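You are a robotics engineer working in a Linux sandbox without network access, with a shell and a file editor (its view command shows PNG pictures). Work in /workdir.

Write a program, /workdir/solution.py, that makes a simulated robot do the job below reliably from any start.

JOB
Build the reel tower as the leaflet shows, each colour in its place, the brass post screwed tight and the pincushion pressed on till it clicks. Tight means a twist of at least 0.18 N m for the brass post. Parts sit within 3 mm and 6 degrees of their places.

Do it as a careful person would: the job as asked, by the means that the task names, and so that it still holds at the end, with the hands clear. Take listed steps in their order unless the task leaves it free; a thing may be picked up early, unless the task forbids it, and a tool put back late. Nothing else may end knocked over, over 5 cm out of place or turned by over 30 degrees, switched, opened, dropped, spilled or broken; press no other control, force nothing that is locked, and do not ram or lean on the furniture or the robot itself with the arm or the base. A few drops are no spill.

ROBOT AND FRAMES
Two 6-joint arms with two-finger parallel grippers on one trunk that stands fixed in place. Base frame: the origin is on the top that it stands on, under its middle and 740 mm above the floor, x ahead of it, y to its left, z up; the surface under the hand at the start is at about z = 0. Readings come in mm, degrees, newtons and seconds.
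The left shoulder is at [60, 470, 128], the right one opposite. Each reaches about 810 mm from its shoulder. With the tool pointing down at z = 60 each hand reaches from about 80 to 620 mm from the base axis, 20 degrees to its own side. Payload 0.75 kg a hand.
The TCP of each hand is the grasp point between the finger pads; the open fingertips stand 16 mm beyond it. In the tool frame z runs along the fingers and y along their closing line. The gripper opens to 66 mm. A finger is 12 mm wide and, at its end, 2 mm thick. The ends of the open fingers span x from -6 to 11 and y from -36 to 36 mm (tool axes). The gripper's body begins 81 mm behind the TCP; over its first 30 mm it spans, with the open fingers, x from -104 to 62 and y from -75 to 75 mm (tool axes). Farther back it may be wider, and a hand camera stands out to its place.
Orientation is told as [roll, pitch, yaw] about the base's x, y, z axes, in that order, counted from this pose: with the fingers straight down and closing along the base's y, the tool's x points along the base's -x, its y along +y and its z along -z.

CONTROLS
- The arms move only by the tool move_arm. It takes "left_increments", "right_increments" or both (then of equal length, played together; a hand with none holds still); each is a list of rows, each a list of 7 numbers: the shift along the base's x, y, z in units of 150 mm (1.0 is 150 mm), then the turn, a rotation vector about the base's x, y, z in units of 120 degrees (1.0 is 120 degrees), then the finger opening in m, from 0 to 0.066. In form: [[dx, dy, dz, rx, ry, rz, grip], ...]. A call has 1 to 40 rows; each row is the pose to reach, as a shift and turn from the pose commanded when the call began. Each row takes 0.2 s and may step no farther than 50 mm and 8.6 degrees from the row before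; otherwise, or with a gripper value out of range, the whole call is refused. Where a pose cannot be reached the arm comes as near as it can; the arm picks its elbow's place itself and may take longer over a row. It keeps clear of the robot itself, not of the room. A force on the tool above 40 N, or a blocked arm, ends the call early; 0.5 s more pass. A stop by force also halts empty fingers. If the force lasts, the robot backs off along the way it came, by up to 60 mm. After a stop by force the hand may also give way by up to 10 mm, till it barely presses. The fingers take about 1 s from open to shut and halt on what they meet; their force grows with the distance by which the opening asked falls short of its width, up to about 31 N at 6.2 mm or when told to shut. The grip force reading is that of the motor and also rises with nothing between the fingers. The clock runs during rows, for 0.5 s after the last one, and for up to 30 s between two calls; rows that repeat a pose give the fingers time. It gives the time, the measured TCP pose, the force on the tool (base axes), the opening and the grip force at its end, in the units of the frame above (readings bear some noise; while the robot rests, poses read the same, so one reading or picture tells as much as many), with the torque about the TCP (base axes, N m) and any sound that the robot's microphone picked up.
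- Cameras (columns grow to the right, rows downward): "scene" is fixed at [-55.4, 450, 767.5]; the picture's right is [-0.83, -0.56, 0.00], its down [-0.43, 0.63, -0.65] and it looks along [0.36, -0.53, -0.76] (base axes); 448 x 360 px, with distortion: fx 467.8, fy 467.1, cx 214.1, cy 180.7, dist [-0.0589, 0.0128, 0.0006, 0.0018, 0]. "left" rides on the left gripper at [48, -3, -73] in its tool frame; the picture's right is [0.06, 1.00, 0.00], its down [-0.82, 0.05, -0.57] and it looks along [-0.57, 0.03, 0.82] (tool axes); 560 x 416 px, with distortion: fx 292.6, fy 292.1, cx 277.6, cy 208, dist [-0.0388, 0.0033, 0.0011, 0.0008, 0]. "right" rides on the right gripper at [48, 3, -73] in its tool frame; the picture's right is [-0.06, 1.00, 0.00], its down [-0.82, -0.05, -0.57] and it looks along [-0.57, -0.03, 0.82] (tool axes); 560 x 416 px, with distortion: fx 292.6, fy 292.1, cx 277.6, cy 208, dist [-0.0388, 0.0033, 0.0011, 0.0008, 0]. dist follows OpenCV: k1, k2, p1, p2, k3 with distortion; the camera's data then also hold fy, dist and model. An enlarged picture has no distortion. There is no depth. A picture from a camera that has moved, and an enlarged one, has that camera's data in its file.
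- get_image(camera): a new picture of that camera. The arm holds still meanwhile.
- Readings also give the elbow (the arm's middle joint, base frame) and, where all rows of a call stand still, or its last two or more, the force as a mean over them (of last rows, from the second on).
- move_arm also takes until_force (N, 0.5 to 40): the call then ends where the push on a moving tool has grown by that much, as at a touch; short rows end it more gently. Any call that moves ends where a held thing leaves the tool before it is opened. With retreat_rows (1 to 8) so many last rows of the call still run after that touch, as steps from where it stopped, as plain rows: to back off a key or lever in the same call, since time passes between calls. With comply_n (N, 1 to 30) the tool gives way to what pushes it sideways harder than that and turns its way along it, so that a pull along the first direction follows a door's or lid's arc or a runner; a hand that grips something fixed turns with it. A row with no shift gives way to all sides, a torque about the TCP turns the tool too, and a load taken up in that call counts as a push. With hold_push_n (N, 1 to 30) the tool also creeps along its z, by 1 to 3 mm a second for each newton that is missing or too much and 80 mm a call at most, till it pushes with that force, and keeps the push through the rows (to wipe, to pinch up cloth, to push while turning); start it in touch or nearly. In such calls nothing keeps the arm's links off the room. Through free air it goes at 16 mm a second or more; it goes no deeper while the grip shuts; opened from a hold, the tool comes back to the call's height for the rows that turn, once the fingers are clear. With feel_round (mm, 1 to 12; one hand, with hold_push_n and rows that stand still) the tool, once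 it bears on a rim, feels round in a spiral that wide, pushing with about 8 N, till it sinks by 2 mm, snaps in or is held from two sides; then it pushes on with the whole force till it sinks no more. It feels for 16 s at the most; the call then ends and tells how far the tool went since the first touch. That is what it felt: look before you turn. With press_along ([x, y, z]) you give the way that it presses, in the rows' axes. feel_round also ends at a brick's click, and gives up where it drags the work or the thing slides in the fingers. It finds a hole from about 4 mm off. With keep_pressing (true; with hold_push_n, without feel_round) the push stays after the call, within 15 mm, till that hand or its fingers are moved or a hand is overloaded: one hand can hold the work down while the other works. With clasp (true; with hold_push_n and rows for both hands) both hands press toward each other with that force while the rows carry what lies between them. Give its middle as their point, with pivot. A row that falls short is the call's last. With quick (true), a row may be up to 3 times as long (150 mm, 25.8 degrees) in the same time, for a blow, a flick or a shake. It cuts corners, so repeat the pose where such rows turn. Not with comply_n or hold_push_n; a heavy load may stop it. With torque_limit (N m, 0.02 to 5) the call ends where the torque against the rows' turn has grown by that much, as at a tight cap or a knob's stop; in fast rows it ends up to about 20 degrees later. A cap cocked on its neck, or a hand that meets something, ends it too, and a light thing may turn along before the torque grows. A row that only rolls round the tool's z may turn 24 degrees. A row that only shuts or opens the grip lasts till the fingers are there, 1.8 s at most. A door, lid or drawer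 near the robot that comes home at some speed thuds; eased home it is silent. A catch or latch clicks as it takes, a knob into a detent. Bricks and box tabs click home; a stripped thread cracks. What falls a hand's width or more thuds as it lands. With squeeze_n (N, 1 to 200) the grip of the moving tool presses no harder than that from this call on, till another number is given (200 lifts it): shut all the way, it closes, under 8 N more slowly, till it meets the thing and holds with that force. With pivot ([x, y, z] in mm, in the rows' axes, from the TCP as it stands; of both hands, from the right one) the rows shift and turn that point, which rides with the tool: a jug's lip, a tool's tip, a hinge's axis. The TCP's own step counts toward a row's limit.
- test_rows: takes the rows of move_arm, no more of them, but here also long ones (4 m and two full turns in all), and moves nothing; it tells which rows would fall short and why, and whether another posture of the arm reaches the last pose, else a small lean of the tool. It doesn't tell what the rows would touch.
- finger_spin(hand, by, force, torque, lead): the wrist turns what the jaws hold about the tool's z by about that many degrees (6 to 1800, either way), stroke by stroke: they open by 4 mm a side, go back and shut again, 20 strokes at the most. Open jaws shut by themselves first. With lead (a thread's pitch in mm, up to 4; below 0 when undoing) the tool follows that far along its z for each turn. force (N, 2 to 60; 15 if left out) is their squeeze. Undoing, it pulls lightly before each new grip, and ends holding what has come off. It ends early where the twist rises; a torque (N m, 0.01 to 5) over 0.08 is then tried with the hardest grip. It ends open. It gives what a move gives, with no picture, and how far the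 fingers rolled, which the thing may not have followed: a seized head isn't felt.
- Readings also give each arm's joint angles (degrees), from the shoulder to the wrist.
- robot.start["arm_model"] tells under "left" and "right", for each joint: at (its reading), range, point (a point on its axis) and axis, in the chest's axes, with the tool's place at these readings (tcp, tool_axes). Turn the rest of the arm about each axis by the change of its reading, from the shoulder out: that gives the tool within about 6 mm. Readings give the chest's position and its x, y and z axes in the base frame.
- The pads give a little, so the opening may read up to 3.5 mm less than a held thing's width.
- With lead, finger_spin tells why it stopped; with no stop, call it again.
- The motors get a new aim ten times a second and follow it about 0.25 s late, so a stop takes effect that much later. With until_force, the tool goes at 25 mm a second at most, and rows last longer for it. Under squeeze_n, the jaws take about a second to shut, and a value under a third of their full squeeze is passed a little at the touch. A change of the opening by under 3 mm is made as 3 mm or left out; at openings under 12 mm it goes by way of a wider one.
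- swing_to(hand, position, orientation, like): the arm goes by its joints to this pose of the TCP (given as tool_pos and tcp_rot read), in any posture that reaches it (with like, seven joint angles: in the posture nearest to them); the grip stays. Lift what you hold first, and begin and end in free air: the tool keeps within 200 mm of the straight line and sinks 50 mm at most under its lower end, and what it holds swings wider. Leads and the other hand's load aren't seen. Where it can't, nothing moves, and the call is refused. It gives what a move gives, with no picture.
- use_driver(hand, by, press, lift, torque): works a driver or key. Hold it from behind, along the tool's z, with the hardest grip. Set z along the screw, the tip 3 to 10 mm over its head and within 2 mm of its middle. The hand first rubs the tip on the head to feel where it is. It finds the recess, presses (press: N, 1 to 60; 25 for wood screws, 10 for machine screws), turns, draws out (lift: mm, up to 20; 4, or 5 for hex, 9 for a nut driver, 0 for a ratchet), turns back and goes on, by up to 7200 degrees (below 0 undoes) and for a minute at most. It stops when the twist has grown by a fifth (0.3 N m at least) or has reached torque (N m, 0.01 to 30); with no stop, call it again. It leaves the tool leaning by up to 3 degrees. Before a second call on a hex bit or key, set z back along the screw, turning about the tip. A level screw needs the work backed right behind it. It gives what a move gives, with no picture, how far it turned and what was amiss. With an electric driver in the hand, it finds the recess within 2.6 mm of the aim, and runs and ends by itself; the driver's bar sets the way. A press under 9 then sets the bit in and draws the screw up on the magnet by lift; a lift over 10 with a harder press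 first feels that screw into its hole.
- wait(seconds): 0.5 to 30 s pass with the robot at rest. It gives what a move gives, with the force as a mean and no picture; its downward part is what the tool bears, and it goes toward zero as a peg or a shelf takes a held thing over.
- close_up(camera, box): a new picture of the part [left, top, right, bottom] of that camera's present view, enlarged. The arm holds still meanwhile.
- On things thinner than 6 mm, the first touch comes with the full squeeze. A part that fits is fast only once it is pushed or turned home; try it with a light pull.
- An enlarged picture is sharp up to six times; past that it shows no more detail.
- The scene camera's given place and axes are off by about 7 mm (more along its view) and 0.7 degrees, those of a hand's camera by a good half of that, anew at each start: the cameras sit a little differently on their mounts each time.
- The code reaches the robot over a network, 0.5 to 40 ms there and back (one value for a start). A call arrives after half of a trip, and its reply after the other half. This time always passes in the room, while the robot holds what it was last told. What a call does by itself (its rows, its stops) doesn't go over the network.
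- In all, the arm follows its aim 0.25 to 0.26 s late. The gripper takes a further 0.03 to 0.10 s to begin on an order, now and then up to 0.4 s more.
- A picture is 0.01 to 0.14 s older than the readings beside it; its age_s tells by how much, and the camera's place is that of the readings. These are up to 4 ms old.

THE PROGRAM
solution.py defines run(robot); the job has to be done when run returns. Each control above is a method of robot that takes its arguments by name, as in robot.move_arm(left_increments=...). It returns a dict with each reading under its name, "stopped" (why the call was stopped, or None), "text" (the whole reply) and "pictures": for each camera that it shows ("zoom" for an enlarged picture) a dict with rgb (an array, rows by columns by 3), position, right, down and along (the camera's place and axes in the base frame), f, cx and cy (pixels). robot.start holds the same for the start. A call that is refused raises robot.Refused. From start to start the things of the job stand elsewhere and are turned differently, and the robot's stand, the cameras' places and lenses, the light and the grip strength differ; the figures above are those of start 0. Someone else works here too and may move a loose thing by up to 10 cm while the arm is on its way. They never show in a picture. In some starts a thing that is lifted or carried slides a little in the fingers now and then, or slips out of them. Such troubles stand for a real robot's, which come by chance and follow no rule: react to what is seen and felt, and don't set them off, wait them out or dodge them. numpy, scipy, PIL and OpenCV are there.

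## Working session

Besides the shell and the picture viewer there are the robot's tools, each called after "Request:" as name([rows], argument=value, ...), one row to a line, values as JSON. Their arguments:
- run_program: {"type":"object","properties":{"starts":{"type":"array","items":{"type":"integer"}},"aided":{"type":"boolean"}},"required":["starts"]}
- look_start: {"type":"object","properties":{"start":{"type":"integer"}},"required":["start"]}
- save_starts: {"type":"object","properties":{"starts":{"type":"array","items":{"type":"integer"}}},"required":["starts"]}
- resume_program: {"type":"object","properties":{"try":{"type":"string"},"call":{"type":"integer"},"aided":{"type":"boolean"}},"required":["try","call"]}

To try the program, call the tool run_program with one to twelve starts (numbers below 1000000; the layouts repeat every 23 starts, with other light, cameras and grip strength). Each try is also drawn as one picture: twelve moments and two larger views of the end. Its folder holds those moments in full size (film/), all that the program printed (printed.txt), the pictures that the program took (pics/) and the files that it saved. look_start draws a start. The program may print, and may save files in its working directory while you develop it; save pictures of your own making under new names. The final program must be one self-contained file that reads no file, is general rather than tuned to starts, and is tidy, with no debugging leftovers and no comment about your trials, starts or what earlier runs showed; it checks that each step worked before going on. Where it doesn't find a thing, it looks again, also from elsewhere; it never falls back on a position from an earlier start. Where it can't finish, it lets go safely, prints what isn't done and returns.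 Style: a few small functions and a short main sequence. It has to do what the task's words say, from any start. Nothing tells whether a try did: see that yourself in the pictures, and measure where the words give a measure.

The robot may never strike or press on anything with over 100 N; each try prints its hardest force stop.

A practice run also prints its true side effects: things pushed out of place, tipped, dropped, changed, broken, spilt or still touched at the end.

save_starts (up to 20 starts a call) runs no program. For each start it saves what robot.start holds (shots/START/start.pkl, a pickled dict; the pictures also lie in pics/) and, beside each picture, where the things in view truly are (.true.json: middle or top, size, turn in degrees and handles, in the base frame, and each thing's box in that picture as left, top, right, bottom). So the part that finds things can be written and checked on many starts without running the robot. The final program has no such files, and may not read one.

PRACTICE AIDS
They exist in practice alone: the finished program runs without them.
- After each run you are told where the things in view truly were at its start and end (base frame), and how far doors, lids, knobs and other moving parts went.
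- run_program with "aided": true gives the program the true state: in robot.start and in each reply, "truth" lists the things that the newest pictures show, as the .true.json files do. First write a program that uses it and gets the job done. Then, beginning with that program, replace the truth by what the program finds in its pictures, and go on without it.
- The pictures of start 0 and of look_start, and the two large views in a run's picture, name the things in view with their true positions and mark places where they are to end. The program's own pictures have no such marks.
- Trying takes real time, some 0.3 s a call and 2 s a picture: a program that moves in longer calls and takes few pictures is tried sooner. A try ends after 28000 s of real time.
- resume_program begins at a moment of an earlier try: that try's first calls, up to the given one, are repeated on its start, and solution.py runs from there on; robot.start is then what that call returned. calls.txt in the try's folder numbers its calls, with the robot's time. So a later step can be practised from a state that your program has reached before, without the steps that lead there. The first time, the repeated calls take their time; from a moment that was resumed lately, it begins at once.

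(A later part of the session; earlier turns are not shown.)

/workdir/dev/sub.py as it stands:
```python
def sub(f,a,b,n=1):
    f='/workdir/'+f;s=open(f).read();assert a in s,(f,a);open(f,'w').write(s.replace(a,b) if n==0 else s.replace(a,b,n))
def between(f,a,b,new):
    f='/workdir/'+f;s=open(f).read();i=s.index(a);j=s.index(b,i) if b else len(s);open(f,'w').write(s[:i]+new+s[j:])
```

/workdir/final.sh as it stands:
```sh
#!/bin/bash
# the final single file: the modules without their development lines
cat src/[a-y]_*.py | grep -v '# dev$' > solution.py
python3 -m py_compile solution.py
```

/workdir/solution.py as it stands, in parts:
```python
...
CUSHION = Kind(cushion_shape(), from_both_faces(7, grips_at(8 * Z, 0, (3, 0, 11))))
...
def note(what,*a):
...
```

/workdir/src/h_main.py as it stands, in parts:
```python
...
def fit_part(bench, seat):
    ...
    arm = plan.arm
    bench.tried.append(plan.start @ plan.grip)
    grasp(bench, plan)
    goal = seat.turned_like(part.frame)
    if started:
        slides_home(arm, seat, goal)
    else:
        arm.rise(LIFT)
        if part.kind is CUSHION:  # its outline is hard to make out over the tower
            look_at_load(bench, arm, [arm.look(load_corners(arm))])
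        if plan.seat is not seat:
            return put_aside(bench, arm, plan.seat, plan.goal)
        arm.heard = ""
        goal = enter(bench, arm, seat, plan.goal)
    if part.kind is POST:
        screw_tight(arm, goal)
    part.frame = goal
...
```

View /workdir/pics/m1.png

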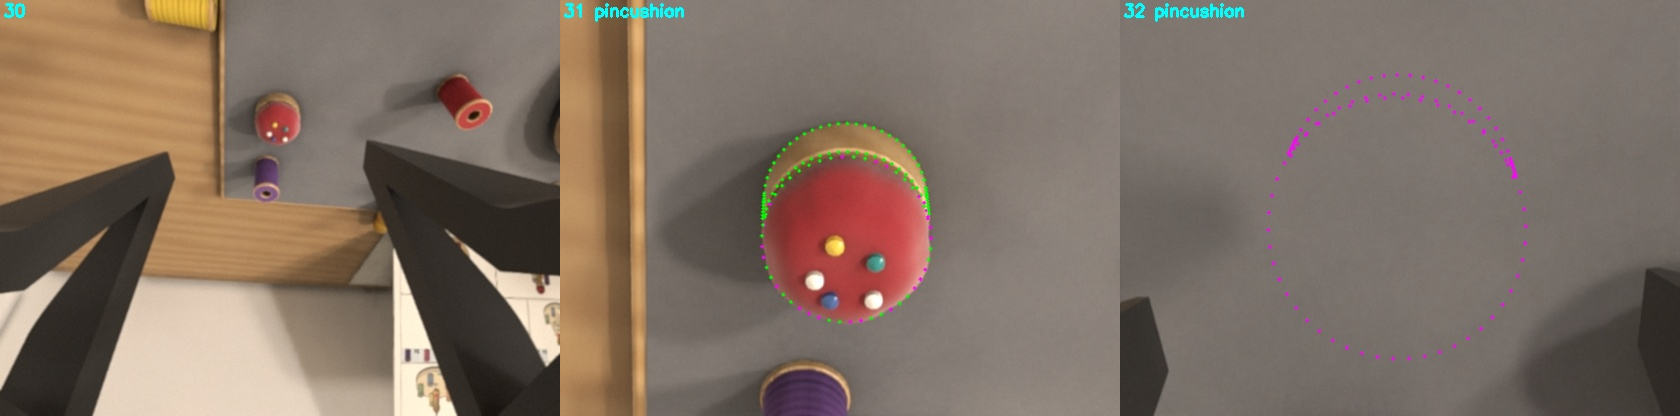

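```bash
cd /workdir && python3 - <<'E'
import sys;sys.path.insert(0,'dev')
from sub import *
sub('src/h_main.py',"        if part.kind is CUSHION:  # its outline","        if part.kind is CUSHION and part.upright:  # its outline")
E
./final.sh && grep -c "note(\|# dev" solution.py; wc -l solution.py; python3 -m pyflakes solution.py 2>/dev/null | head; cp solution.py bak/final_039.py; cp -r src bak/src_039; cat src/a_geometry.py; cat src/d_arm.py
```

```text
0
1999 solution.py
"""Builds the reel tower of the leaflet with two soft arms and their hand cameras.

Lengths are in mm and angles in degrees. A pose is a 4 x 4 matrix in the base frame.
"""
import contextlib
import dataclasses
import functools
import itertools

import cv2
import numpy as np
from scipy.ndimage import gaussian_filter1d, grey_dilation
from scipy.optimize import least_squares, linear_sum_assignment
from scipy.spatial import ConvexHull, KDTree
from scipy.spatial.transform import Rotation

X, Y, Z = np.eye(3)
TOOL_DOWN = np.diag([-1., 1, -1])


class Trouble(Exception):
    """A step did not work out."""


# ------------------------------------------------------------------ geometry

def turn(vector):
    """Rotation matrix of a rotation vector."""
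    return Rotation.from_rotvec(np.array(vector, float), degrees=True).as_matrix()


def turn_vector(matrix):
    return Rotation.from_matrix(matrix).as_rotvec(degrees=True)


def pose(place=(0, 0, 0), rotation=np.eye(3)):
    matrix = np.eye(4)
    matrix[:3, :3], matrix[:3, 3] = rotation, place
    return matrix


def moved(frame, points):
    return np.asarray(points) @ frame[:3, :3].T + frame[:3, 3]


def nudged(frame, change):
    """The pose shifted by change[:3] and turned about its own origin by change[3:]."""
    return pose(frame[:3, 3] + change[:3], turn(change[3:]) @ frame[:3, :3])


def shifted(frame, shift):
    return pose(frame[:3, 3] + shift, frame[:3, :3])


def difference(start, end):
    """The change that nudges one pose into another."""
    return np.r_[end[:3, 3] - start[:3, 3], turn_vector(end[:3, :3] @ start[:3, :3].T)]


def unit(vectors):
    return vectors / (np.linalg.norm(vectors, axis=-1, keepdims=True) + 1e-12)


def heading(angles):
    """Level unit vectors at these angles from x."""
    angles = np.radians(angles)
    return np.stack([np.cos(angles), np.sin(angles), 0 * angles], -1)


def bearing(vector):
    return np.degrees(np.arctan2(vector[1], vector[0]))


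def angle_between(first, second):
    return np.degrees(np.arccos(np.clip(unit(first) @ unit(second), -1, 1)))


def axes(along, across):
    """Rotation whose z is `along` and whose y is as near as can be to `across`."""
    along = unit(np.asarray(along, float))
    first = unit(np.cross(across, along))
    return np.column_stack([first, np.cross(along, first), along])


def spun(frame, angle):
    return frame @ pose(rotation=turn(angle * Z))


def turned_like(frame, model, symmetry):
    """A pose, turned about its axis as far toward a model's turn as the symmetry allows."""
    upright = Rotation.align_vectors([frame[:3, 2]], [model[:3, 2]])[0].as_matrix()
    angle = bearing(upright @ model[:3, 0] @ frame[:3, :3])
    return spun(frame, angle if symmetry < 120 else symmetry * round(angle / symmetry))


inverse, length = np.linalg.inv, np.linalg.norm


# ------------------------------------------------------------------ arms

UPPER_ARM, FOREARM, HAND = np.array([60., 0, 300]), 300., 200.
JOINT_LOW = np.array([-100, -40, 14, -168, 12, -168])  # an upper arm that leans back farther can meet the wall
JOINT_HIGH = np.array([120, 66, 170, 168, 122, 168])
PARKED = np.array([0., -20, 80, 0, 110, 0])
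FOLDED = 130.  # the bend of the elbow from which the hand comes near the arm's base
WIDE_OPEN = 66.


class Arm:
    """One arm: its kinematics, the errors of its readings and camera, and its moves."""

    def __init__(self, robot, side):
        self.robot, self.side, self.sign = robot, side, 1 if side == "right" else -1
        start = robot.start
        self.shoulder = np.add(start["arm_model"][side]["point"][1], start["chest position"])
        self.errors = np.zeros(15)  # joint offsets, camera mount shift and turn, shoulder shift
        self.drift = np.eye(4)      # what is left of them at the present posture
        self.sightings = []
        # How each joint gives, in degrees: sag for each N m of load, friction, friction for each N m
        self.give = np.array([[0, .14, .1, .55, .4, 0], [.15, .1, .42, .22, .28, .2], [0, .1, 0, 0, 0, 0]]).T
        self.doubt = np.eye(3) * (.4 * self.give[:, None] + .01) ** 2
        self.lens, self.grey = start["pictures"][side], None
        self.opening = WIDE_OPEN
        self.take_readings(start, np.array(start[side + "_joint angles"])[[0, 1, 3, 4, 5, 6]])
        camera = inverse(self.read_pose) @ self.given_camera(start["pictures"][side])
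        self.given_mount = pose([47.7, 2.9 * self.sign, -72.6], camera[:3, :3])
        self.offsets = [self.read_pose[:3, :3] @ (camera - self.given_mount)[:3, 3]]
        self.aim, self.resting = None, True
        self.held, self.in_hand, self.span = None, None, 0
        self.heard = ""

    # Kinematics

    def chain(self, joints):
        """The tool's pose, and each joint's axis and place, for true joint angles."""
        rotation, place, axes_, places = np.eye(3), self.shoulder, [], []
        links = [(self.sign * Z, 0 * X), (Y, UPPER_ARM), (Y, FOREARM * X),
                 (self.sign * X, 0 * X), (Y, 0 * X), (self.sign * X, HAND * X)]
        for (axis, link), angle in zip(links, joints - np.array([0, 0, 90, 0, 0, 0])):
            axes_.append(rotation @ axis)
            places.append(place)
            rotation = rotation @ cv2.Rodrigues(axis * np.radians(angle))[0]
            place = place + rotation @ link
        return pose(place, rotation[:, ::-1] * [-1, 1, 1]), np.array(axes_), np.array(places)

    def unchain(self, tool):
        """Joint angles that give this pose, elbow up, or None."""
        wrist = tool[:3, 3] - HAND * tool[:3, 2] - self.shoulder
        span, upper = length(wrist), length(UPPER_ARM)
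        if not 60 < span < upper + FOREARM - .1:
            return None
        at_shoulder = np.degrees(np.arccos((span ** 2 + upper ** 2 - FOREARM ** 2) / (2 * span * upper)))
        at_elbow = np.degrees(np.arccos((upper ** 2 + FOREARM ** 2 - span ** 2) / (2 * upper * FOREARM)))
        crank = angle_between(UPPER_ARM, Z)
        lift, bend = angle_between(wrist, Z) - at_shoulder - crank, 180 + crank - at_elbow
        forearm = turn(bearing(wrist) * Z) @ turn((lift + bend - 90) * Y)
        rest = forearm.T @ (tool[:3, 2::-1] * [1, 1, -1])
        twist, roll = np.degrees(np.arctan2([rest[1, 0], rest[0, 1]], [-rest[2, 0], rest[0, 2]]))
        return np.array([self.sign * bearing(wrist), lift, bend,
                         self.sign * twist, angle_between(rest[:, 0], X), self.sign * roll])

    def tool_at(self, joints, errors=None):
        """The true pose of the tool at these readings of the joints."""
        errors = self.errors if errors is None else errors
        return self.drift @ shifted(self.chain(joints + errors[:6])[0], errors[12:])

    def joints_for(self, tool):
        """The readings at which the tool truly has this pose, or None where it is out of reach."""
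        joints = self.unchain(shifted(inverse(self.drift) @ tool, -self.errors[12:]))
        if joints is not None:
            joints = joints - self.errors[:6]
            return joints if ((joints > JOINT_LOW) & (joints < JOINT_HIGH)).all() else None

    def mount(self, errors=None):
        return nudged(self.given_mount, (self.errors if errors is None else errors)[6:12])

    @property
    def tool(self):
        return self.tool_at(self.joints)

    @property
    def load(self):
        """The pose of what the fingers hold."""
        return self.tool @ self.in_hand

    @property
    def holding(self):
        return self.held is not None and abs(self.width - self.span + 1.5) < 6 and self.width > 2.5

    @property
    def rolled(self):
        return self.sign * self.joints[5]

    @property
    def parked(self):
        return abs(self.joints - PARKED).max() < 5

    def causes(self, joints, direction, push=0):
        """What makes each joint give, when it moves in this direction and the tool pushes down so hard."""
        tool, axes_, places = self.chain(joints)
        weights = [(7.8, places[1:3].mean(0), 1), (6.9, places[2:4].mean(0), 2), (8.8, moved(tool, [-10, 0, -110]), 5),
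                   ((self.held.kind.weight if self.held else 0) - push, moved(tool, 10 * Z), 5)]
        load = sum(np.einsum("ij,ij->i", np.cross(middle - places, -Z), axes_) * (np.arange(6) <= last) * weight
                   for weight, middle, last in weights) / 1000
        return np.c_[load, -direction, -direction * abs(load)]

    def aim_for(self, joints, direction=np.zeros(6), push=0):
        return self.chain(joints - (self.causes(joints, direction, push) * self.give).sum(1))[0]

    def learn_give(self, joints, direction):
        """Learns from how far a free move has ended off these joint readings."""
        for k, causes in enumerate(self.causes(joints, direction)):
            if abs(direction[k]) > .99 and abs(self.joints[k] - joints[k]) < 1.5:
                gain = self.doubt[k] @ causes / (causes @ self.doubt[k] @ causes + .3 ** 2)
                self.give[k] += gain * (self.joints[k] - joints[k])
                self.doubt[k] -= np.outer(gain, causes @ self.doubt[k])

    # Readings and pictures

    def take_readings(self, reply, near):
        """Keeps a reply, and works out the joint angles more finely than they are told."""
        self.reply = reply
        self.width = reply[self.side + "_grip_width"]
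        angles = Rotation.from_euler("xyz", reply[self.side + "_tcp_rot"], degrees=True)
        self.take_pose(pose(reply[self.side + "_tool_pos"], angles.as_matrix() @ TOOL_DOWN), near)

    def take_pose(self, read_pose, near):
        self.read_pose, joints = read_pose, self.unchain(read_pose)
        self.joints = joints if joints is not None and abs(joints - near).max() < 2 else near

    def call(self, control, **arguments):
        try:
            reply = getattr(self.robot, control)(**arguments)
        except self.robot.Refused as refusal:
            self.aim = None
            raise Trouble(f"the {self.side} arm refused: {refusal}") from refusal
        self.heard += str(reply.get("heard") or "")
        self.resting = control == "wait"
        self.take_readings(reply, np.array(reply[self.side + "_joint angles"])[[0, 1, 3, 4, 5, 6]])
        return reply

    @staticmethod
    def given_camera(picture):
        rotation = Rotation.from_matrix(np.column_stack([picture[k] for k in ("right", "down", "along")]))
        return pose(picture["position"], rotation.as_matrix())

    def box_around(self, points):
        """The part of the picture that holds these points, or None if that is most of it."""
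        view = View(self.lens, self.tool @ self.mount())
        pixels = view.project(points).clip(0, view.size - 1)
        half = view.size / 2 * np.clip(((np.ptp(pixels, axis=0) + 16) / view.size).max(), 1 / 6, 1)
        middle = ((pixels.min(0) + pixels.max(0)) / 2).clip(half, view.size - half)
        return np.r_[middle - half, middle + half].round().astype(int).tolist() if half[0] < .45 * view.size[0] else None

    def look(self, points=None):
        """A picture of the hand's camera: the whole view, or an enlarged part that holds these points."""
        if not self.resting:  # a picture is older than its readings
            self.call("wait", seconds=.5)
        box = None if points is None else self.box_around(points)
        reply = self.robot.close_up(camera=self.side, box=box) if box else self.robot.get_image(camera=self.side)
        return self.view_of(reply["pictures"]["zoom" if box else self.side])

    def view_of(self, picture):
        """A picture tells the tool's pose more finely than a reply does, but for a steady offset."""
        told = self.given_camera(picture) @ inverse(self.given_mount)
        self.offsets.append(told[:3, 3] - self.reply[self.side + "_tool_pos"])
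        self.take_pose(shifted(told, -np.median(self.offsets, 0)), self.joints)
        return View(picture, self.tool @ self.mount(), [(fingers(self.width + 1.3, 1.3), self.tool)], self.grey)

    def misfits(self, errors, foot):
        """How badly these errors of the arm and this pose of the foot explain its sightings."""
        mount = self.mount(errors)
        gaps = [difference(foot, self.tool_at(joints, errors) @ mount @ seen) / [.4, .4, .4, .12, .12, .12]
                for joints, seen in self.sightings]
        return np.r_[np.ravel(gaps), errors / [1, .7, .7, 3, 3, 3, 4, 4, 6, .4, .4, .4, 3, 3, 1]]

    # Moves

    def restate_aim(self):
        """Gives the arm a known aim where it stands, as rows count from the last aim."""
        self.aim = self.aim_for(self.joints)
        angles = Rotation.from_matrix(self.aim[:3, :3] @ TOOL_DOWN).as_euler("xyz", degrees=True)
        self.call("swing_to", hand=self.side, position=self.aim[:3, 3].tolist(), orientation=angles.tolist(),
                  like=self.reply[self.side + "_joint angles"])

    def rows(self, changes):
        return {self.side + "_increments": [[*(change[:3] / 150), *(change[3:] / 120), self.opening / 1000] for change in changes]}

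    def admits(self, tool):
        """Whether the robot, which has its own rule for keeping clear of its base, lets the hand take this pose."""
        joints, bend = self.joints_for(tool), np.eye(6)[2]
        if joints[2] > FOLDED:
            path = [*np.linspace(self.joints, joints - 40 * bend, 20), *np.linspace(joints - 40 * bend, joints + bend, 10)]
            changes = [difference(self.read_pose if self.aim is None else self.aim, self.chain(step)[0]) for step in path]
            with contextlib.suppress(self.robot.Refused):
                return f"{len(path)} (row" not in self.robot.test_rows(**self.rows(changes))["text"]
        return True

    def send(self, changes, **options):
        """One call of rows, each a change from the present aim."""
        reply = self.call("move_arm", **self.rows(changes), **options)
        short = "out of reach" in reply["text"]
        self.aim = None if reply["stopped"] or short or self.aim is None else nudged(self.aim, changes[-1])
        if short:
            raise Trouble(f"the {self.side} hand falls short")
        return reply

    def follow(self, path, push=None):
        """Goes through joint readings, aiming off for sag and friction; `push` (N) is for moves that touch."""
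        if self.aim is None:
            self.restate_aim()
        aims, last = [self.aim], self.joints
        for joints in path:
            direction, last = np.tanh((joints - last) / .05), joints
            change = difference(aims[-1], self.aim_for(joints, direction, push or 0))
            count = int(max(length(change[:3]) / 45, length(change[3:]) / 8.2)) + 1
            aims += [nudged(aims[-1], change * k / count) for k in range(1, count + 1)]
        for first in range(1, len(aims), 20):
            reply = self.send([difference(self.aim, aim) for aim in aims[first:first + 20]])
            if reply["stopped"]:
                raise Trouble(f"the {self.side} arm was stopped: {reply['stopped']}")
        if push is None:
            self.learn_give(last, direction)
            self.aim = self.aim if abs(self.joints - last).max() < 3 else None
        note("follow", self, last, direction, push)  # dev

    def joint_path(self, start, end):
        change = difference(self.chain(start)[0], self.chain(end)[0])
        count = int(np.ceil(max(length(change[:3]) / 34, length(change[3:]) / 6.5, abs(end - start).max() / 6.5) - .001))
        return [start + (end - start) * k / count for k in range(1, count + 1)]

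    def line_path(self, start, end, step=15):
        """Joint readings along a straight line of the tool, or None where it leaves the reach."""
        change = difference(start, end)
        count = int(max(length(change[:3]) / step, length(change[3:]) / 5)) + 1
        path = [self.joints_for(nudged(start, change * k / count)) for k in range(1, count + 1)]
        if all(joints is not None for joints in path) and abs(np.diff(path, axis=0)).max(initial=0) < 40:
            return path

    def glide(self, tool, step=12, within=None, push=None):
        """Takes the tool straight to a pose, and corrects till it is within so many millimetres."""
        path = self.line_path(self.tool, tool, step)
        if path is None:
            raise Trouble(f"the {self.side} hand cannot reach there")
        self.follow(path, push)
        for _ in range(4 if within else 0):
            if length(self.tool[:3, 3] - tool[:3, 3]) > within:
                self.follow(path[-1:], push)

    def levers(self, point):
        """How a point that rides with the tool moves for a degree of each joint."""
        _, axes_, places = self.chain(self.joints + self.errors[:6])
        return np.cross(np.radians(axes_), point - places)

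    def line_up(self, mouth, gap, within):
        """Brings the load's lower end to where lowering the shoulder alone takes it to the mouth.

        Only the wrist is used, as joints at rest are held exactly by their friction.
        """
        for _ in range(10):
            tip = self.load[:3, 3]
            levers = self.levers(tip)
            down = levers[1] / -levers[1, 2]
            slant = levers[3:5] + levers[3:5, 2:] * down
            miss = (mouth - tip - (tip - mouth)[2] * down)[:2]
            note("line_up", miss, (tip - mouth)[2])  # dev
            if length(miss) < within:
                break
            change = np.zeros(6)
            change[3:5] = np.linalg.solve(slant[:, :2].T, miss).clip(-1.5, 1.5)
            change[3:5] *= abs(change[3:5]) * length(slant, axis=1) > .5 * within
            height = (tip + change @ levers - mouth)[2]
            change[1] = (gap - height) / levers[1, 2] * (not .5 * gap < height < 2 * gap)
            self.follow([self.joints + change])

    def lower_shoulder(self, depth, push):
        """Lowers the tool by the shoulder alone."""
        change = np.eye(6)[1] * depth / -self.levers(self.tool[:3, 3])[1, 2]
        self.follow([self.joints + change * k / 3 for k in (1, 2, 3)], push)

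    def rise(self, height):
        """Lifts the tool straight up or, at the end of its reach, by the shoulder alone."""
        if self.line_path(self.tool, above := shifted(self.tool, height * Z)):
            self.glide(above, push=0)
        else:
            self.lower_shoulder(-height, 0)

    def roll(self, angle, step, sink=0, **options):
        """Turns the hand alone about its axis, clockwise from behind, while it aims so far down."""
        if self.aim is None:
            self.restate_aim()
        count = int(np.ceil(abs(angle) / step))
        return self.send([np.r_[-sink * min(k / 4, 1) * Z, self.aim[:3, 2] * angle * k / count] for k in range(1, count + 1)], **options)

    def relax(self):
        self.follow([self.joints], push=0)

    def grip(self, opening, squeeze=200):
        self.opening = float(np.clip(opening, 0, WIDE_OPEN))
        self.send([np.zeros(6)], squeeze_n=squeeze)
```

Request:
run_program(starts=[136,137,138,139,140,141,142,143,144,145,146,147])

```text
start 136: the program ran to its end; ended at 1194 s after 893 calls; force stops 0; side effects: none; picture: runs/039_start136/film.png
truly, at the start (base frame, mm): reel peg middle [255.0, 200.0, 40.0], turned -90.0 degrees; silk reel middle [418.0, -177.0, 31.0], turned -42.0 degrees; reel peg middle [255.0, 152.0, 40.0], turned -90.0 degrees; reel peg middle [255.0, 104.0, 40.0], turned -90.0 degrees; silk reel middle [399.0, -462.0, 31.0], turned -89.0 degrees; reel peg middle [255.0, 56.0, 40.0], turned -90.0 degrees; silk reel middle [275.0, -335.0, 31.0], turned -80.0 degrees; reel peg middle [310.0, 200.0, 40.0], turned -90.0 degrees; silk reel middle [242.0, -285.0, 31.0], turned -70.0 degrees; reel peg middle [310.0, 152.0, 40.0], turned -90.0 degrees; silk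 reel middle [490.0, -385.0, 31.0], turned -173.0 degrees; reel peg middle [310.0, 104.0, 40.0], turned -90.0 degrees; silk reel middle [206.0, -481.0, 31.0], turned 172.0 degrees; reel peg middle [310.0, 56.0, 40.0], turned -90.0 degrees; silk reel middle [481.0, -213.0, 31.0], turned 137.0 degrees; tower column middle [471.0, -1.0, 67.0], turned -89.0 degrees
truly, at the end (base frame, mm): reel peg middle [321.0, -55.0, 50.0], turned -94.0 degrees; silk reel middle [246.0, -79.0, 55.0], turned -27.0 degrees; reel peg middle [367.0, -120.0, 50.0], turned -123.0 degrees; silk reel middle [321.0, -55.0, 55.0], turned -83.0 degrees; silk reel middle [367.0, -119.0, 55.0], turned -45.0 degrees; reel peg middle [337.0, -120.0, 142.0], turned 3.0 degrees; silk reel middle [322.0, -183.0, 55.0], turned -21.0 degrees; reel peg middle [246.0, -80.0, 50.0], turned -123.0 degrees; silk reel middle [245.0, -159.0, 55.0], turned -106.0 degrees; reel peg middle [246.0, -159.0, 50.0], turned -1.0 degrees; silk reel middle [282.0, -87.0, 144.0], turned -143.0 degrees; reel peg middle [282.0, -87.0, 142.0], turned -87.0 degrees; silk reel middle [338.0, -119.0, 144.0], turned 174.0 degrees; reel peg middle [281.0, -152.0, 142.0], turned -90.0 degrees; silk reel middle [281.0, -151.0, 144.0], turned 173.0 degrees; upper tier middle [296.0, -128.0, 115.0], turned 150.0 degrees
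Trying again: the red reel is not where it was.
The tower is built.

start 137: the program ran to its end; ended at 1062 s after 825 calls; force stops 0; side effects: none; picture: runs/039_start137/film.png
truly, at the start (base frame, mm): reel peg middle [255.0, 200.0, 40.0], turned -90.0 degrees; silk reel middle [483.0, -52.0, 31.0], turned 60.0 degrees; reel peg middle [255.0, 152.0, 40.0], turned -90.0 degrees; silk reel middle [177.0, -163.0, 31.0], turned -150.0 degrees; reel peg middle [255.0, 104.0, 40.0], turned -90.0 degrees; silk reel middle [323.0, -549.0, 13.0], turned -4.0 degrees; reel peg middle [255.0, 56.0, 40.0], turned -90.0 degrees; silk reel middle [217.0, -439.0, 31.0], turned 72.0 degrees; reel peg middle [310.0, 200.0, 40.0], turned -90.0 degrees; silk reel middle [140.0, -173.0, 13.0], turned 90.0 degrees; reel peg middle [310.0, 152.0, 40.0], turned -90.0 degrees; silk reel middle [481.0, -415.0, 31.0], turned 24.0 degrees; reel peg middle [310.0, 104.0, 40.0], turned -90.0 degrees; silk reel middle [265.0, -426.0, 31.0], turned -136.0 degrees; reel peg middle [310.0, 56.0, 40.0], turned -90.0 degrees; silk reel middle [483.0, -215.0, 31.0], turned 92.0 degrees
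truly, at the end (base frame, mm): reel peg middle [321.0, -56.0, 50.0], turned -101.0 degrees; silk reel middle [247.0, -79.0, 55.0], turned 75.0 degrees; reel peg middle [367.0, -120.0, 50.0], turned -124.0 degrees; silk reel middle [321.0, -55.0, 55.0], turned -120.0 degrees; silk reel middle [367.0, -120.0, 55.0], turned -105.0 degrees; reel peg middle [337.0, -121.0, 142.0], turned 26.0 degrees; silk reel middle [322.0, -182.0, 55.0], turned 117.0 degrees; silk reel middle [246.0, -158.0, 55.0], turned -105.0 degrees; reel peg middle [246.0, -158.0, 50.0], turned -102.0 degrees; silk reel middle [283.0, -85.0, 144.0], turned 171.0 degrees; reel peg middle [283.0, -86.0, 142.0], turned -92.0 degrees; silk reel middle [337.0, -121.0, 144.0], turned -138.0 degrees; reel peg middle [280.0, -150.0, 142.0], turned -91.0 degrees; silk reel middle [281.0, -150.0, 144.0], turned 120.0 degrees; tower column middle [300.0, -119.0, 78.0], turned 29.0 degrees; upper tier middle [295.0, -127.0, 115.0], turned 147.0 degrees
Trying again: the yellow reel cannot be lined up with its seat.
The tower is built.

start 138: the program ran to its end; ended at 1113 s after 795 calls; force stops 0; side effects: none; picture: runs/039_start138/film.png
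truly, at the start (base frame, mm): reel peg middle [255.0, 200.0, 40.0], turned -90.0 degrees; silk reel middle [428.0, -194.0, 31.0], turned -130.0 degrees; reel peg middle [255.0, 152.0, 40.0], turned -90.0 degrees; silk reel middle [136.0, -147.0, 13.0], turned -88.0 degrees; reel peg middle [255.0, 104.0, 40.0], turned -90.0 degrees; silk reel middle [483.0, -383.0, 31.0], turned 60.0 degrees; reel peg middle [255.0, 56.0, 40.0], turned -90.0 degrees; silk reel middle [189.0, 34.0, 31.0], turned 8.0 degrees; reel peg middle [310.0, 200.0, 40.0], turned -90.0 degrees; silk reel middle [190.0, -312.0, 31.0], turned -91.0 degrees; reel peg middle [310.0, 152.0, 40.0], turned -90.0 degrees; silk reel middle [356.0, -478.0, 31.0], turned 115.0 degrees; reel peg middle [310.0, 104.0, 40.0], turned -90.0 degrees; silk reel middle [253.0, -505.0, 31.0], turned -154.0 degrees; reel peg middle [310.0, 56.0, 40.0], turned -90.0 degrees; silk reel middle [427.0, -338.0, 31.0], turned -175.0 degrees
truly, at the end (base frame, mm): silk reel middle [247.0, -79.0, 55.0], turned -133.0 degrees; reel peg middle [368.0, -119.0, 50.0], turned -127.0 degrees; silk reel middle [321.0, -55.0, 55.0], turned 30.0 degrees; reel peg middle [321.0, -183.0, 50.0], turned -123.0 degrees; silk reel middle [368.0, -119.0, 55.0], turned 90.0 degrees; reel peg middle [338.0, -119.0, 142.0], turned 13.0 degrees; silk reel middle [321.0, -182.0, 55.0], turned -23.0 degrees; silk reel middle [247.0, -158.0, 55.0], turned -151.0 degrees; reel peg middle [246.0, -158.0, 50.0], turned 10.0 degrees; silk reel middle [281.0, -87.0, 144.0], turned -127.0 degrees; reel peg middle [282.0, -87.0, 142.0], turned -107.0 degrees; silk reel middle [338.0, -119.0, 144.0], turned -137.0 degrees; silk reel middle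 [283.0, -151.0, 144.0], turned -131.0 degrees; tower column middle [301.0, -119.0, 78.0], turned 31.0 degrees; upper tier middle [296.0, -128.0, 115.0], turned 150.0 degrees; brass post middle [301.0, -119.0, 152.0], turned 121.0 degrees
The tower is built.

start 139: the program ran to its end; ended at 1119 s after 842 calls; force stops 0; side effects: none; picture: runs/039_start139/film.png
truly, at the start (base frame, mm): reel peg middle [255.0, 300.0, 40.0], turned -90.0 degrees; silk reel middle [495.0, -46.0, 31.0], turned -34.0 degrees; reel peg middle [255.0, 252.0, 40.0], turned -90.0 degrees; silk reel middle [275.0, -458.0, 13.0], turned -177.0 degrees; reel peg middle [255.0, 204.0, 40.0], turned -90.0 degrees; silk reel middle [450.0, -296.0, 31.0], turned 123.0 degrees; reel peg middle [255.0, 156.0, 40.0], turned -90.0 degrees; silk reel middle [240.0, 122.0, 31.0], turned 64.0 degrees; reel peg middle [310.0, 300.0, 40.0], turned -90.0 degrees; silk reel middle [192.0, -406.0, 31.0], turned 66.0 degrees; reel peg middle [310.0, 252.0, 40.0], turned -90.0 degrees; silk reel middle [315.0, -286.0, 31.0], turned -90.0 degrees; reel peg middle [310.0, 204.0, 40.0], turned -90.0 degrees; silk reel middle [243.0, -276.0, 31.0], turned -23.0 degrees; reel peg middle [310.0, 156.0, 40.0], turned -90.0 degrees; silk reel middle [299.0, 100.0, 31.0], turned -38.0 degrees
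truly, at the end (base frame, mm): reel peg middle [321.0, 44.0, 50.0], turned -107.0 degrees; silk reel middle [245.0, 21.0, 55.0], turned -4.0 degrees; reel peg middle [367.0, -20.0, 50.0], turned -76.0 degrees; silk reel middle [322.0, 45.0, 55.0], turned 29.0 degrees; silk reel middle [367.0, -20.0, 55.0], turned 153.0 degrees; reel peg middle [337.0, -20.0, 142.0], turned -21.0 degrees; silk reel middle [246.0, -58.0, 55.0], turned 141.0 degrees; silk reel middle [282.0, 14.0, 144.0], turned -1.0 degrees; reel peg middle [282.0, 14.0, 142.0], turned -110.0 degrees; silk reel middle [337.0, -20.0, 144.0], turned -71.0 degrees; reel peg middle [281.0, -51.0, 142.0], turned -111.0 degrees; silk reel middle [281.0, -50.0, 144.0], turned -84.0 degrees; tower column middle [300.0, -19.0, 78.0], turned 150.0 degrees; upper tier middle [295.0, -27.0, 115.0], turned 148.0 degrees; brass post middle [300.0, -19.0, 152.0], turned 94.0 degrees; tower pincushion middle [300.0, -19.0, 190.0], turned -41.0 degrees
Trying again: the tier is not where it was.
The tower is built.

start 140: the program ran to its end; ended at 1099 s after 799 calls; force stops 0; side effects: none; picture: runs/039_start140/film.png
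truly, at the start (base frame, mm): reel peg middle [255.0, 200.0, 40.0], turned -90.0 degrees; silk reel middle [285.0, -3.0, 31.0], turned 35.0 degrees; reel peg middle [255.0, 152.0, 40.0], turned -90.0 degrees; silk reel middle [131.0, -243.0, 13.0], turned -83.0 degrees; reel peg middle [255.0, 104.0, 40.0], turned -90.0 degrees; silk reel middle [385.0, -482.0, 31.0], turned -14.0 degrees; reel peg middle [255.0, 56.0, 40.0], turned -90.0 degrees; silk reel middle [179.0, -73.0, 31.0], turned -30.0 degrees; reel peg middle [310.0, 200.0, 40.0], turned -90.0 degrees; silk reel middle [217.0, -438.0, 31.0], turned -172.0 degrees; reel peg middle [310.0, 152.0, 40.0], turned -90.0 degrees; silk reel middle [418.0, -390.0, 31.0], turned 55.0 degrees; reel peg middle [310.0, 104.0, 40.0], turned -90.0 degrees; silk reel middle [220.0, -502.0, 31.0], turned 28.0 degrees; reel peg middle [310.0, 56.0, 40.0], turned -90.0 degrees; silk reel middle [470.0, -282.0, 31.0], turned -18.0 degrees
truly, at the end (base frame, mm): reel peg middle [321.0, -56.0, 50.0], turned -94.0 degrees; silk reel middle [246.0, -80.0, 55.0], turned 18.0 degrees; reel peg middle [368.0, -119.0, 50.0], turned -124.0 degrees; silk reel middle [320.0, -56.0, 55.0], turned 121.0 degrees; reel peg middle [321.0, -183.0, 50.0], turned -124.0 degrees; silk reel middle [368.0, -119.0, 55.0], turned 30.0 degrees; reel peg middle [338.0, -120.0, 142.0], turned 12.0 degrees; silk reel middle [322.0, -183.0, 55.0], turned -60.0 degrees; silk reel middle [246.0, -160.0, 55.0], turned -128.0 degrees; reel peg middle [246.0, -159.0, 50.0], turned 14.0 degrees; silk reel middle [283.0, -87.0, 144.0], turned 160.0 degrees; reel peg middle [283.0, -87.0, 142.0], turned -93.0 degrees; silk reel middle [338.0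, -120.0, 144.0], turned 42.0 degrees; reel peg middle [282.0, -152.0, 142.0], turned -91.0 degrees; silk reel middle [282.0, -151.0, 144.0], turned 11.0 degrees; tower column middle [301.0, -120.0, 78.0], turned 30.0 degrees
The tower is built.

start 141: the program ran to its end; ended at 1151 s after 878 calls; force stops 0; side effects: none; picture: runs/039_start141/film.png
truly, at the start (base frame, mm): reel peg middle [255.0, 200.0, 40.0], turned -90.0 degrees; silk reel middle [283.0, -2.0, 31.0], turned 54.0 degrees; reel peg middle [255.0, 152.0, 40.0], turned -90.0 degrees; silk reel middle [271.0, -468.0, 31.0], turned -40.0 degrees; reel peg middle [255.0, 104.0, 40.0], turned -90.0 degrees; silk reel middle [321.0, -466.0, 31.0], turned 8.0 degrees; reel peg middle [255.0, 56.0, 40.0], turned -90.0 degrees; silk reel middle [183.0, -433.0, 31.0], turned 136.0 degrees; reel peg middle [310.0, 200.0, 40.0], turned -90.0 degrees; silk reel middle [197.0, -362.0, 31.0], turned 87.0 degrees; reel peg middle [310.0, 152.0, 40.0], turned -90.0 degrees; silk reel middle [387.0, -479.0, 31.0], turned 6.0 degrees; reel peg middle [310.0, 104.0, 40.0], turned -90.0 degrees; silk reel middle [210.0, -238.0, 31.0], turned -74.0 degrees; reel peg middle [310.0, 56.0, 40.0], turned -90.0 degrees; silk reel middle [431.0, -71.0, 31.0], turned 143.0 degrees
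truly, at the end (base frame, mm): reel peg middle [321.0, -56.0, 50.0], turned -93.0 degrees; silk reel middle [247.0, -80.0, 55.0], turned 38.0 degrees; reel peg middle [367.0, -120.0, 50.0], turned -124.0 degrees; silk reel middle [320.0, -55.0, 55.0], turned 20.0 degrees; reel peg middle [321.0, -183.0, 50.0], turned -102.0 degrees; silk reel middle [367.0, -120.0, 55.0], turned 53.0 degrees; reel peg middle [338.0, -119.0, 142.0], turned 12.0 degrees; silk reel middle [321.0, -182.0, 55.0], turned -165.0 degrees; reel peg middle [246.0, -80.0, 50.0], turned -107.0 degrees; silk reel middle [247.0, -159.0, 55.0], turned 116.0 degrees; silk reel middle [282.0, -87.0, 144.0], turned 124.0 degrees; reel peg middle [282.0, -87.0, 142.0], turned -91.0 degrees; silk reel middle [338.0, -120.0, 144.0], turned -136.0 degrees; reel peg middle [282.0, -151.0, 142.0], turned -91.0 degrees; silk reel middle [282.0, -151.0, 144.0], turned 140.0 degrees; tower column middle [300.0, -119.0, 78.0], turned 151.0 degrees
Trying again: the pink reel is not where it was.
The tower is built.

start 142: the program ran to its end; ended at 1122 s after 830 calls; force stops 0; side effects: none; picture: runs/039_start142/film.png
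truly, at the start (base frame, mm): reel peg middle [255.0, 200.0, 40.0], turned -90.0 degrees; silk reel middle [413.0, -125.0, 31.0], turned 11.0 degrees; reel peg middle [255.0, 152.0, 40.0], turned -90.0 degrees; silk reel middle [199.0, -507.0, 31.0], turned 136.0 degrees; reel peg middle [255.0, 104.0, 40.0], turned -90.0 degrees; silk reel middle [350.0, -461.0, 31.0], turned -135.0 degrees; reel peg middle [255.0, 56.0, 40.0], turned -90.0 degrees; silk reel middle [127.0, -289.0, 22.0], turned 135.0 degrees; reel peg middle [310.0, 200.0, 40.0], turned -90.0 degrees; silk reel middle [243.0, -363.0, 31.0], turned -162.0 degrees; reel peg middle [310.0, 152.0, 40.0], turned -90.0 degrees; silk reel middle [295.0, -489.0, 31.0], turned 168.0 degrees; reel peg middle [310.0, 104.0, 40.0], turned -90.0 degrees; silk reel middle [195.0, -272.0, 31.0], turned 54.0 degrees; reel peg middle [310.0, 56.0, 40.0], turned -90.0 degrees; silk reel middle [310.0, 18.0, 31.0], turned 146.0 degrees
truly, at the end (base frame, mm): reel peg middle [321.0, -56.0, 50.0], turned -106.0 degrees; silk reel middle [247.0, -80.0, 55.0], turned 71.0 degrees; reel peg middle [368.0, -120.0, 50.0], turned -122.0 degrees; silk reel middle [322.0, -56.0, 55.0], turned -90.0 degrees; reel peg middle [321.0, -183.0, 50.0], turned -120.0 degrees; silk reel middle [367.0, -119.0, 55.0], turned -105.0 degrees; reel peg middle [337.0, -119.0, 142.0], turned 14.0 degrees; silk reel middle [321.0, -183.0, 55.0], turned 0.0 degrees; silk reel middle [247.0, -159.0, 55.0], turned -133.0 degrees; silk reel middle [283.0, -86.0, 144.0], turned -73.0 degrees; reel peg middle [282.0, -86.0, 142.0], turned -91.0 degrees; silk reel middle [338.0, -119.0, 144.0], turned -7.0 degrees; reel peg middle [282.0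, -150.0, 142.0], turned -105.0 degrees; silk reel middle [282.0, -150.0, 144.0], turned 131.0 degrees; tower column middle [300.0, -119.0, 78.0], turned -90.0 degrees; upper tier middle [296.0, -111.0, 115.0], turned 30.0 degrees
The tower is built.

start 143: the program ran to its end; ended at 1061 s after 787 calls; force stops 0; side effects: none; picture: runs/039_start143/film.png
truly, at the start (base frame, mm): reel peg middle [255.0, 200.0, 40.0], turned -90.0 degrees; silk reel middle [427.0, -233.0, 31.0], turned 34.0 degrees; reel peg middle [255.0, 152.0, 40.0], turned -90.0 degrees; silk reel middle [203.0, -483.0, 31.0], turned 75.0 degrees; reel peg middle [255.0, 104.0, 40.0], turned -90.0 degrees; silk reel middle [373.0, -546.0, 13.0], turned 2.0 degrees; reel peg middle [255.0, 56.0, 40.0], turned -90.0 degrees; silk reel middle [161.0, -323.0, 22.0], turned 165.0 degrees; reel peg middle [310.0, 200.0, 40.0], turned -90.0 degrees; silk reel middle [136.0, -232.0, 13.0], turned -85.0 degrees; reel peg middle [310.0, 152.0, 40.0], turned -90.0 degrees; silk reel middle [403.0, -429.0, 31.0], turned -159.0 degrees; reel peg middle [310.0, 104.0, 40.0], turned -90.0 degrees; silk reel middle [259.0, -502.0, 31.0], turned -178.0 degrees; reel peg middle [310.0, 56.0, 40.0], turned -90.0 degrees; silk reel middle [490.0, -247.0, 31.0], turned -16.0 degrees
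truly, at the end (base frame, mm): reel peg middle [321.0, -56.0, 50.0], turned -105.0 degrees; silk reel middle [246.0, -81.0, 55.0], turned 64.0 degrees; reel peg middle [368.0, -120.0, 50.0], turned -124.0 degrees; silk reel middle [320.0, -56.0, 55.0], turned 135.0 degrees; silk reel middle [368.0, -120.0, 55.0], turned 15.0 degrees; reel peg middle [337.0, -120.0, 142.0], turned 21.0 degrees; silk reel middle [321.0, -184.0, 55.0], turned 150.0 degrees; silk reel middle [247.0, -160.0, 55.0], turned -15.0 degrees; reel peg middle [246.0, -159.0, 50.0], turned -1.0 degrees; silk reel middle [281.0, -87.0, 144.0], turned -41.0 degrees; reel peg middle [282.0, -87.0, 142.0], turned -91.0 degrees; silk reel middle [337.0, -120.0, 144.0], turned -165.0 degrees; reel peg middle [281.0, -151.0, 142.0], turned -92.0 degrees; silk reel middle [282.0, -151.0, 144.0], turned 13.0 degrees; tower column middle [300.0, -119.0, 78.0], turned 150.0 degrees; upper tier middle [295.0, -128.0, 115.0], turned 149.0 degrees
The tower is built.

start 144: the program ran to its end; ended at 1325 s after 955 calls; force stops 0; side effects: none; picture: runs/039_start144/film.png
truly, at the start (base frame, mm): reel peg middle [255.0, 200.0, 40.0], turned -90.0 degrees; silk reel middle [317.0, -248.0, 31.0], turned 52.0 degrees; reel peg middle [255.0, 152.0, 40.0], turned -90.0 degrees; silk reel middle [201.0, -387.0, 31.0], turned 1.0 degrees; reel peg middle [255.0, 104.0, 40.0], turned -90.0 degrees; silk reel middle [308.0, -500.0, 31.0], turned -115.0 degrees; reel peg middle [255.0, 56.0, 40.0], turned -90.0 degrees; silk reel middle [225.0, 10.0, 31.0], turned 41.0 degrees; reel peg middle [310.0, 200.0, 40.0], turned -90.0 degrees; reel peg middle [310.0, 152.0, 40.0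], turned -90.0 degrees; silk reel middle [393.0, -450.0, 31.0], turned -162.0 degrees; reel peg middle [310.0, 104.0, 40.0], turned -90.0 degrees; silk reel middle [124.0, -205.0, 22.0], turned 4.0 degrees; reel peg middle [311.0, 55.0, 40.0], turned -79.0 degrees; silk reel middle [466.0, -187.0, 31.0], turned -158.0 degrees; tower column middle [307.0, 19.0, 24.0], turned 83.0 degrees
truly, at the end (base frame, mm): silk reel middle [246.0, -81.0, 55.0], turned 51.0 degrees; reel peg middle [367.0, -120.0, 50.0], turned -121.0 degrees; silk reel middle [321.0, -57.0, 55.0], turned 31.0 degrees; reel peg middle [321.0, -184.0, 50.0], turned -122.0 degrees; silk reel middle [368.0, -120.0, 55.0], turned -59.0 degrees; reel peg middle [337.0, -119.0, 142.0], turned -150.0 degrees; silk reel middle [321.0, -184.0, 55.0], turned 28.0 degrees; silk reel middle [246.0, -160.0, 55.0], turned -104.0 degrees; reel peg middle [246.0, -159.0, 50.0], turned 10.0 degrees; silk reel middle [281.0, -88.0, 144.0], turned -44.0 degrees; reel peg middle [281.0, -89.0, 142.0], turned -105.0 degrees; silk reel middle [338.0, -119.0, 144.0], turned -75.0 degrees; silk reel middle [282.0, -152.0, 144.0], turned -128.0 degrees; tower column middle [300.0, -120.0, 78.0], turned -88.0 degrees; upper tier middle [310.0, -120.0, 115.0], turned -89.0 degrees; brass post middle [300.0, -120.0, 152.0], turned 95.0 degrees
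Trying again: the left arm was stopped: stopped in row 1 (left hand): the held thing left the tool; the commanded pose is now the measured one.
The tower is built.

start 145: the program ran to its end; ended at 1119 s after 814 calls; force stops 0; side effects: none; picture: runs/039_start145/film.png
truly, at the start (base frame, mm): reel peg middle [255.0, 250.0, 40.0], turned -90.0 degrees; silk reel middle [332.0, -259.0, 31.0], turned -99.0 degrees; reel peg middle [255.0, 202.0, 40.0], turned -90.0 degrees; silk reel middle [176.0, -27.0, 31.0], turned 150.0 degrees; reel peg middle [255.0, 154.0, 40.0], turned -90.0 degrees; silk reel middle [299.0, -484.0, 13.0], turned -2.0 degrees; reel peg middle [255.0, 106.0, 40.0], turned -90.0 degrees; silk reel middle [197.0, -289.0, 31.0], turned 28.0 degrees; reel peg middle [310.0, 250.0, 40.0], turned -90.0 degrees; silk reel middle [178.0, -224.0, 31.0], turned -145.0 degrees; reel peg middle [310.0, 202.0, 40.0], turned -90.0 degrees; silk reel middle [441.0, -410.0, 31.0], turned -175.0 degrees; reel peg middle [310.0, 154.0, 40.0], turned -90.0 degrees; silk reel middle [162.0, -145.0, 22.0], turned -87.0 degrees; reel peg middle [310.0, 106.0, 40.0], turned -90.0 degrees; silk reel middle [433.0, -57.0, 31.0], turned 124.0 degrees
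truly, at the end (base frame, mm): reel peg middle [321.0, -6.0, 50.0], turned -101.0 degrees; silk reel middle [245.0, -29.0, 55.0], turned -85.0 degrees; reel peg middle [367.0, -70.0, 50.0], turned -78.0 degrees; silk reel middle [322.0, -6.0, 55.0], turned 119.0 degrees; reel peg middle [321.0, -133.0, 50.0], turned -105.0 degrees; silk reel middle [367.0, -70.0, 55.0], turned -150.0 degrees; reel peg middle [337.0, -70.0, 142.0], turned 0.0 degrees; silk reel middle [321.0, -133.0, 55.0], turned 14.0 degrees; silk reel middle [245.0, -109.0, 55.0], turned -145.0 degrees; reel peg middle [246.0, -109.0, 50.0], turned -89.0 degrees; silk reel middle [282.0, -37.0, 144.0], turned -71.0 degrees; reel peg middle [282.0, -37.0, 142.0], turned -90.0 degrees; silk reel middle [337.0, -70.0, 144.0], turned -164.0 degrees; silk reel middle [281.0, -101.0, 144.0], turned 33.0 degrees; tower column middle [300.0, -70.0, 78.0], turned 151.0 degrees; upper tier middle [295.0, -78.0, 115.0], turned 149.0 degrees
Trying again: the yellow reel cannot be lined up with its seat.
The tower is built.

start 146: the program ran to its end; ended at 1162 s after 868 calls; force stops 0; side effects: none; picture: runs/039_start146/film.png
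truly, at the start (base frame, mm): reel peg middle [255.0, 200.0, 40.0], turned -90.0 degrees; silk reel middle [457.0, -153.0, 31.0], turned 124.0 degrees; reel peg middle [255.0, 152.0, 40.0], turned -90.0 degrees; silk reel middle [270.0, -463.0, 31.0], turned 11.0 degrees; reel peg middle [255.0, 104.0, 40.0], turned -90.0 degrees; silk reel middle [362.0, -504.0, 31.0], turned -26.0 degrees; reel peg middle [255.0, 56.0, 40.0], turned -90.0 degrees; reel peg middle [310.0, 200.0, 40.0], turned -90.0 degrees; silk reel middle [186.0, -214.0, 31.0], turned 81.0 degrees; reel peg middle [310.0, 152.0, 40.0], turned -90.0 degrees; silk reel middle [407.0, -369.0, 31.0], turned -10.0 degrees; reel peg middle [310.0, 104.0, 40.0], turned -90.0 degrees; reel peg middle [310.0, 56.0, 40.0], turned -90.0 degrees; silk reel middle [408.0, -247.0, 31.0], turned -59.0 degrees; tower column middle [493.0, 86.0, 67.0], turned 117.0 degrees; upper tier middle [490.0, 204.0, 16.0], turned -79.0 degrees
truly, at the end (base frame, mm): silk reel middle [247.0, -79.0, 55.0], turned 154.0 degrees; reel peg middle [367.0, -119.0, 50.0], turned -122.0 degrees; silk reel middle [322.0, -55.0, 55.0], turned 72.0 degrees; reel peg middle [321.0, -183.0, 50.0], turned -120.0 degrees; silk reel middle [367.0, -119.0, 55.0], turned 20.0 degrees; reel peg middle [337.0, -119.0, 142.0], turned 15.0 degrees; silk reel middle [321.0, -183.0, 55.0], turned 55.0 degrees; silk reel middle [246.0, -159.0, 55.0], turned 80.0 degrees; reel peg middle [246.0, -159.0, 50.0], turned 14.0 degrees; silk reel middle [281.0, -87.0, 144.0], turned 94.0 degrees; reel peg middle [282.0, -87.0, 142.0], turned -104.0 degrees; silk reel middle [338.0, -119.0, 144.0], turned -95.0 degrees; silk reel middle [283.0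, -151.0, 144.0], turned -30.0 degrees; tower column middle [300.0, -119.0, 78.0], turned 31.0 degrees; upper tier middle [310.0, -119.0, 115.0], turned -90.0 degrees; brass post middle [300.0, -119.0, 152.0], turned 174.0 degrees
The tower is built.

start 147: the program ran to its end; ended at 1211 s after 875 calls; force stops 0; side effects: none; picture: runs/039_start147/film.png
truly, at the start (base frame, mm): reel peg middle [255.0, 300.0, 40.0], turned -90.0 degrees; silk reel middle [486.0, -217.0, 31.0], turned 179.0 degrees; reel peg middle [255.0, 252.0, 40.0], turned -90.0 degrees; silk reel middle [221.0, -301.0, 31.0], turned -173.0 degrees; reel peg middle [255.0, 204.0, 40.0], turned -90.0 degrees; silk reel middle [333.0, -424.0, 22.0], turned 177.0 degrees; reel peg middle [255.0, 156.0, 40.0], turned -90.0 degrees; silk reel middle [244.0, 106.0, 31.0], turned 45.0 degrees; reel peg middle [310.0, 300.0, 40.0], turned -90.0 degrees; silk reel middle [128.0, -302.0, 13.0], turned -95.0 degrees; reel peg middle [310.0, 252.0, 40.0], turned -90.0 degrees; silk reel middle [489.0, -301.0, 31.0], turned 131.0 degrees; reel peg middle [310.0, 204.0, 40.0], turned -90.0 degrees; silk reel middle [192.0, -370.0, 31.0], turned 77.0 degrees; reel peg middle [310.0, 156.0, 40.0], turned -90.0 degrees; silk reel middle [420.0, -33.0, 31.0], turned 46.0 degrees
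truly, at the end (base frame, mm): silk reel middle [247.0, 20.0, 55.0], turned 164.0 degrees; reel peg middle [367.0, -19.0, 50.0], turned -93.0 degrees; silk reel middle [321.0, 45.0, 55.0], turned -159.0 degrees; reel peg middle [321.0, -83.0, 50.0], turned -144.0 degrees; silk reel middle [368.0, -19.0, 55.0], turned -139.0 degrees; reel peg middle [337.0, -21.0, 142.0], turned -30.0 degrees; silk reel middle [320.0, -82.0, 55.0], turned 30.0 degrees; silk reel middle [246.0, -60.0, 55.0], turned 132.0 degrees; reel peg middle [246.0, -59.0, 50.0], turned -124.0 degrees; silk reel middle [283.0, 14.0, 144.0], turned -138.0 degrees; reel peg middle [283.0, 13.0, 142.0], turned -110.0 degrees; silk reel middle [337.0, -20.0, 144.0], turned -88.0 degrees; reel peg middle [281.0, -51.0, 142.0], turned -91.0 degrees; silk reel middle [281.0, -51.0, 144.0], turned -29.0 degrees; tower column middle [301.0, -19.0, 78.0], turned 150.0 degrees; upper tier middle [296.0, -28.0, 115.0], turned 148.0 degrees
Trying again: the left arm was stopped: stopped in row 4 (left hand): the held thing left the tool; the commanded pose is now the measured one.
The tower is built.
```

```bash
cd /workdir; ls runs/039_start136 runs/039_start136/film; python3 -c "
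from PIL import Image
import glob
for f in sorted(glob.glob('runs/039_start136/film/*'))[-3:]+['runs/039_start136/film.png']: print(f,Image.open(f).size)"; grep -c snap runs/039_*/calls.txt; tail -5 runs/039_start136/calls.txt | cut -c1-250; cat runs/039_start136/printed.txt
```

```text
runs/039_start136:
calls.txt
film
film.png
pics
printed.txt
solution.py

runs/039_start136/film:
00_0s.png
01_36s.png
02_81s.png
03_122s.png
04_203s.png
05_283s.png
06_437s.png
07_603s.png
08_783s.png
09_913s.png
10_1070s.png
11_1194s.png
runs/039_start136/film/09_913s.png (640, 400)
runs/039_start136/film/10_1070s.png (640, 400)
runs/039_start136/film/11_1194s.png (640, 400)
runs/039_start136/film.png (1280, 1000)
runs/039_start136/calls.txt:0
runs/039_start137/calls.txt:0
runs/039_start138/calls.txt:0
runs/039_start139/calls.txt:0
runs/039_start140/calls.txt:0
runs/039_start141/calls.txt:0
runs/039_start142/calls.txt:0
runs/039_start143/calls.txt:0
runs/039_start144/calls.txt:0
runs/039_start145/calls.txt:0
runs/039_start146/calls.txt:0
runs/039_start147/calls.txt:0
889 1187.6 s move_arm
890 1188.3 s move_arm
891 1189.0 s move_arm
892 1190.2 s move_arm
893 1193.6 s move_arm
Trying again: the red reel is not where it was.
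The tower is built.
```

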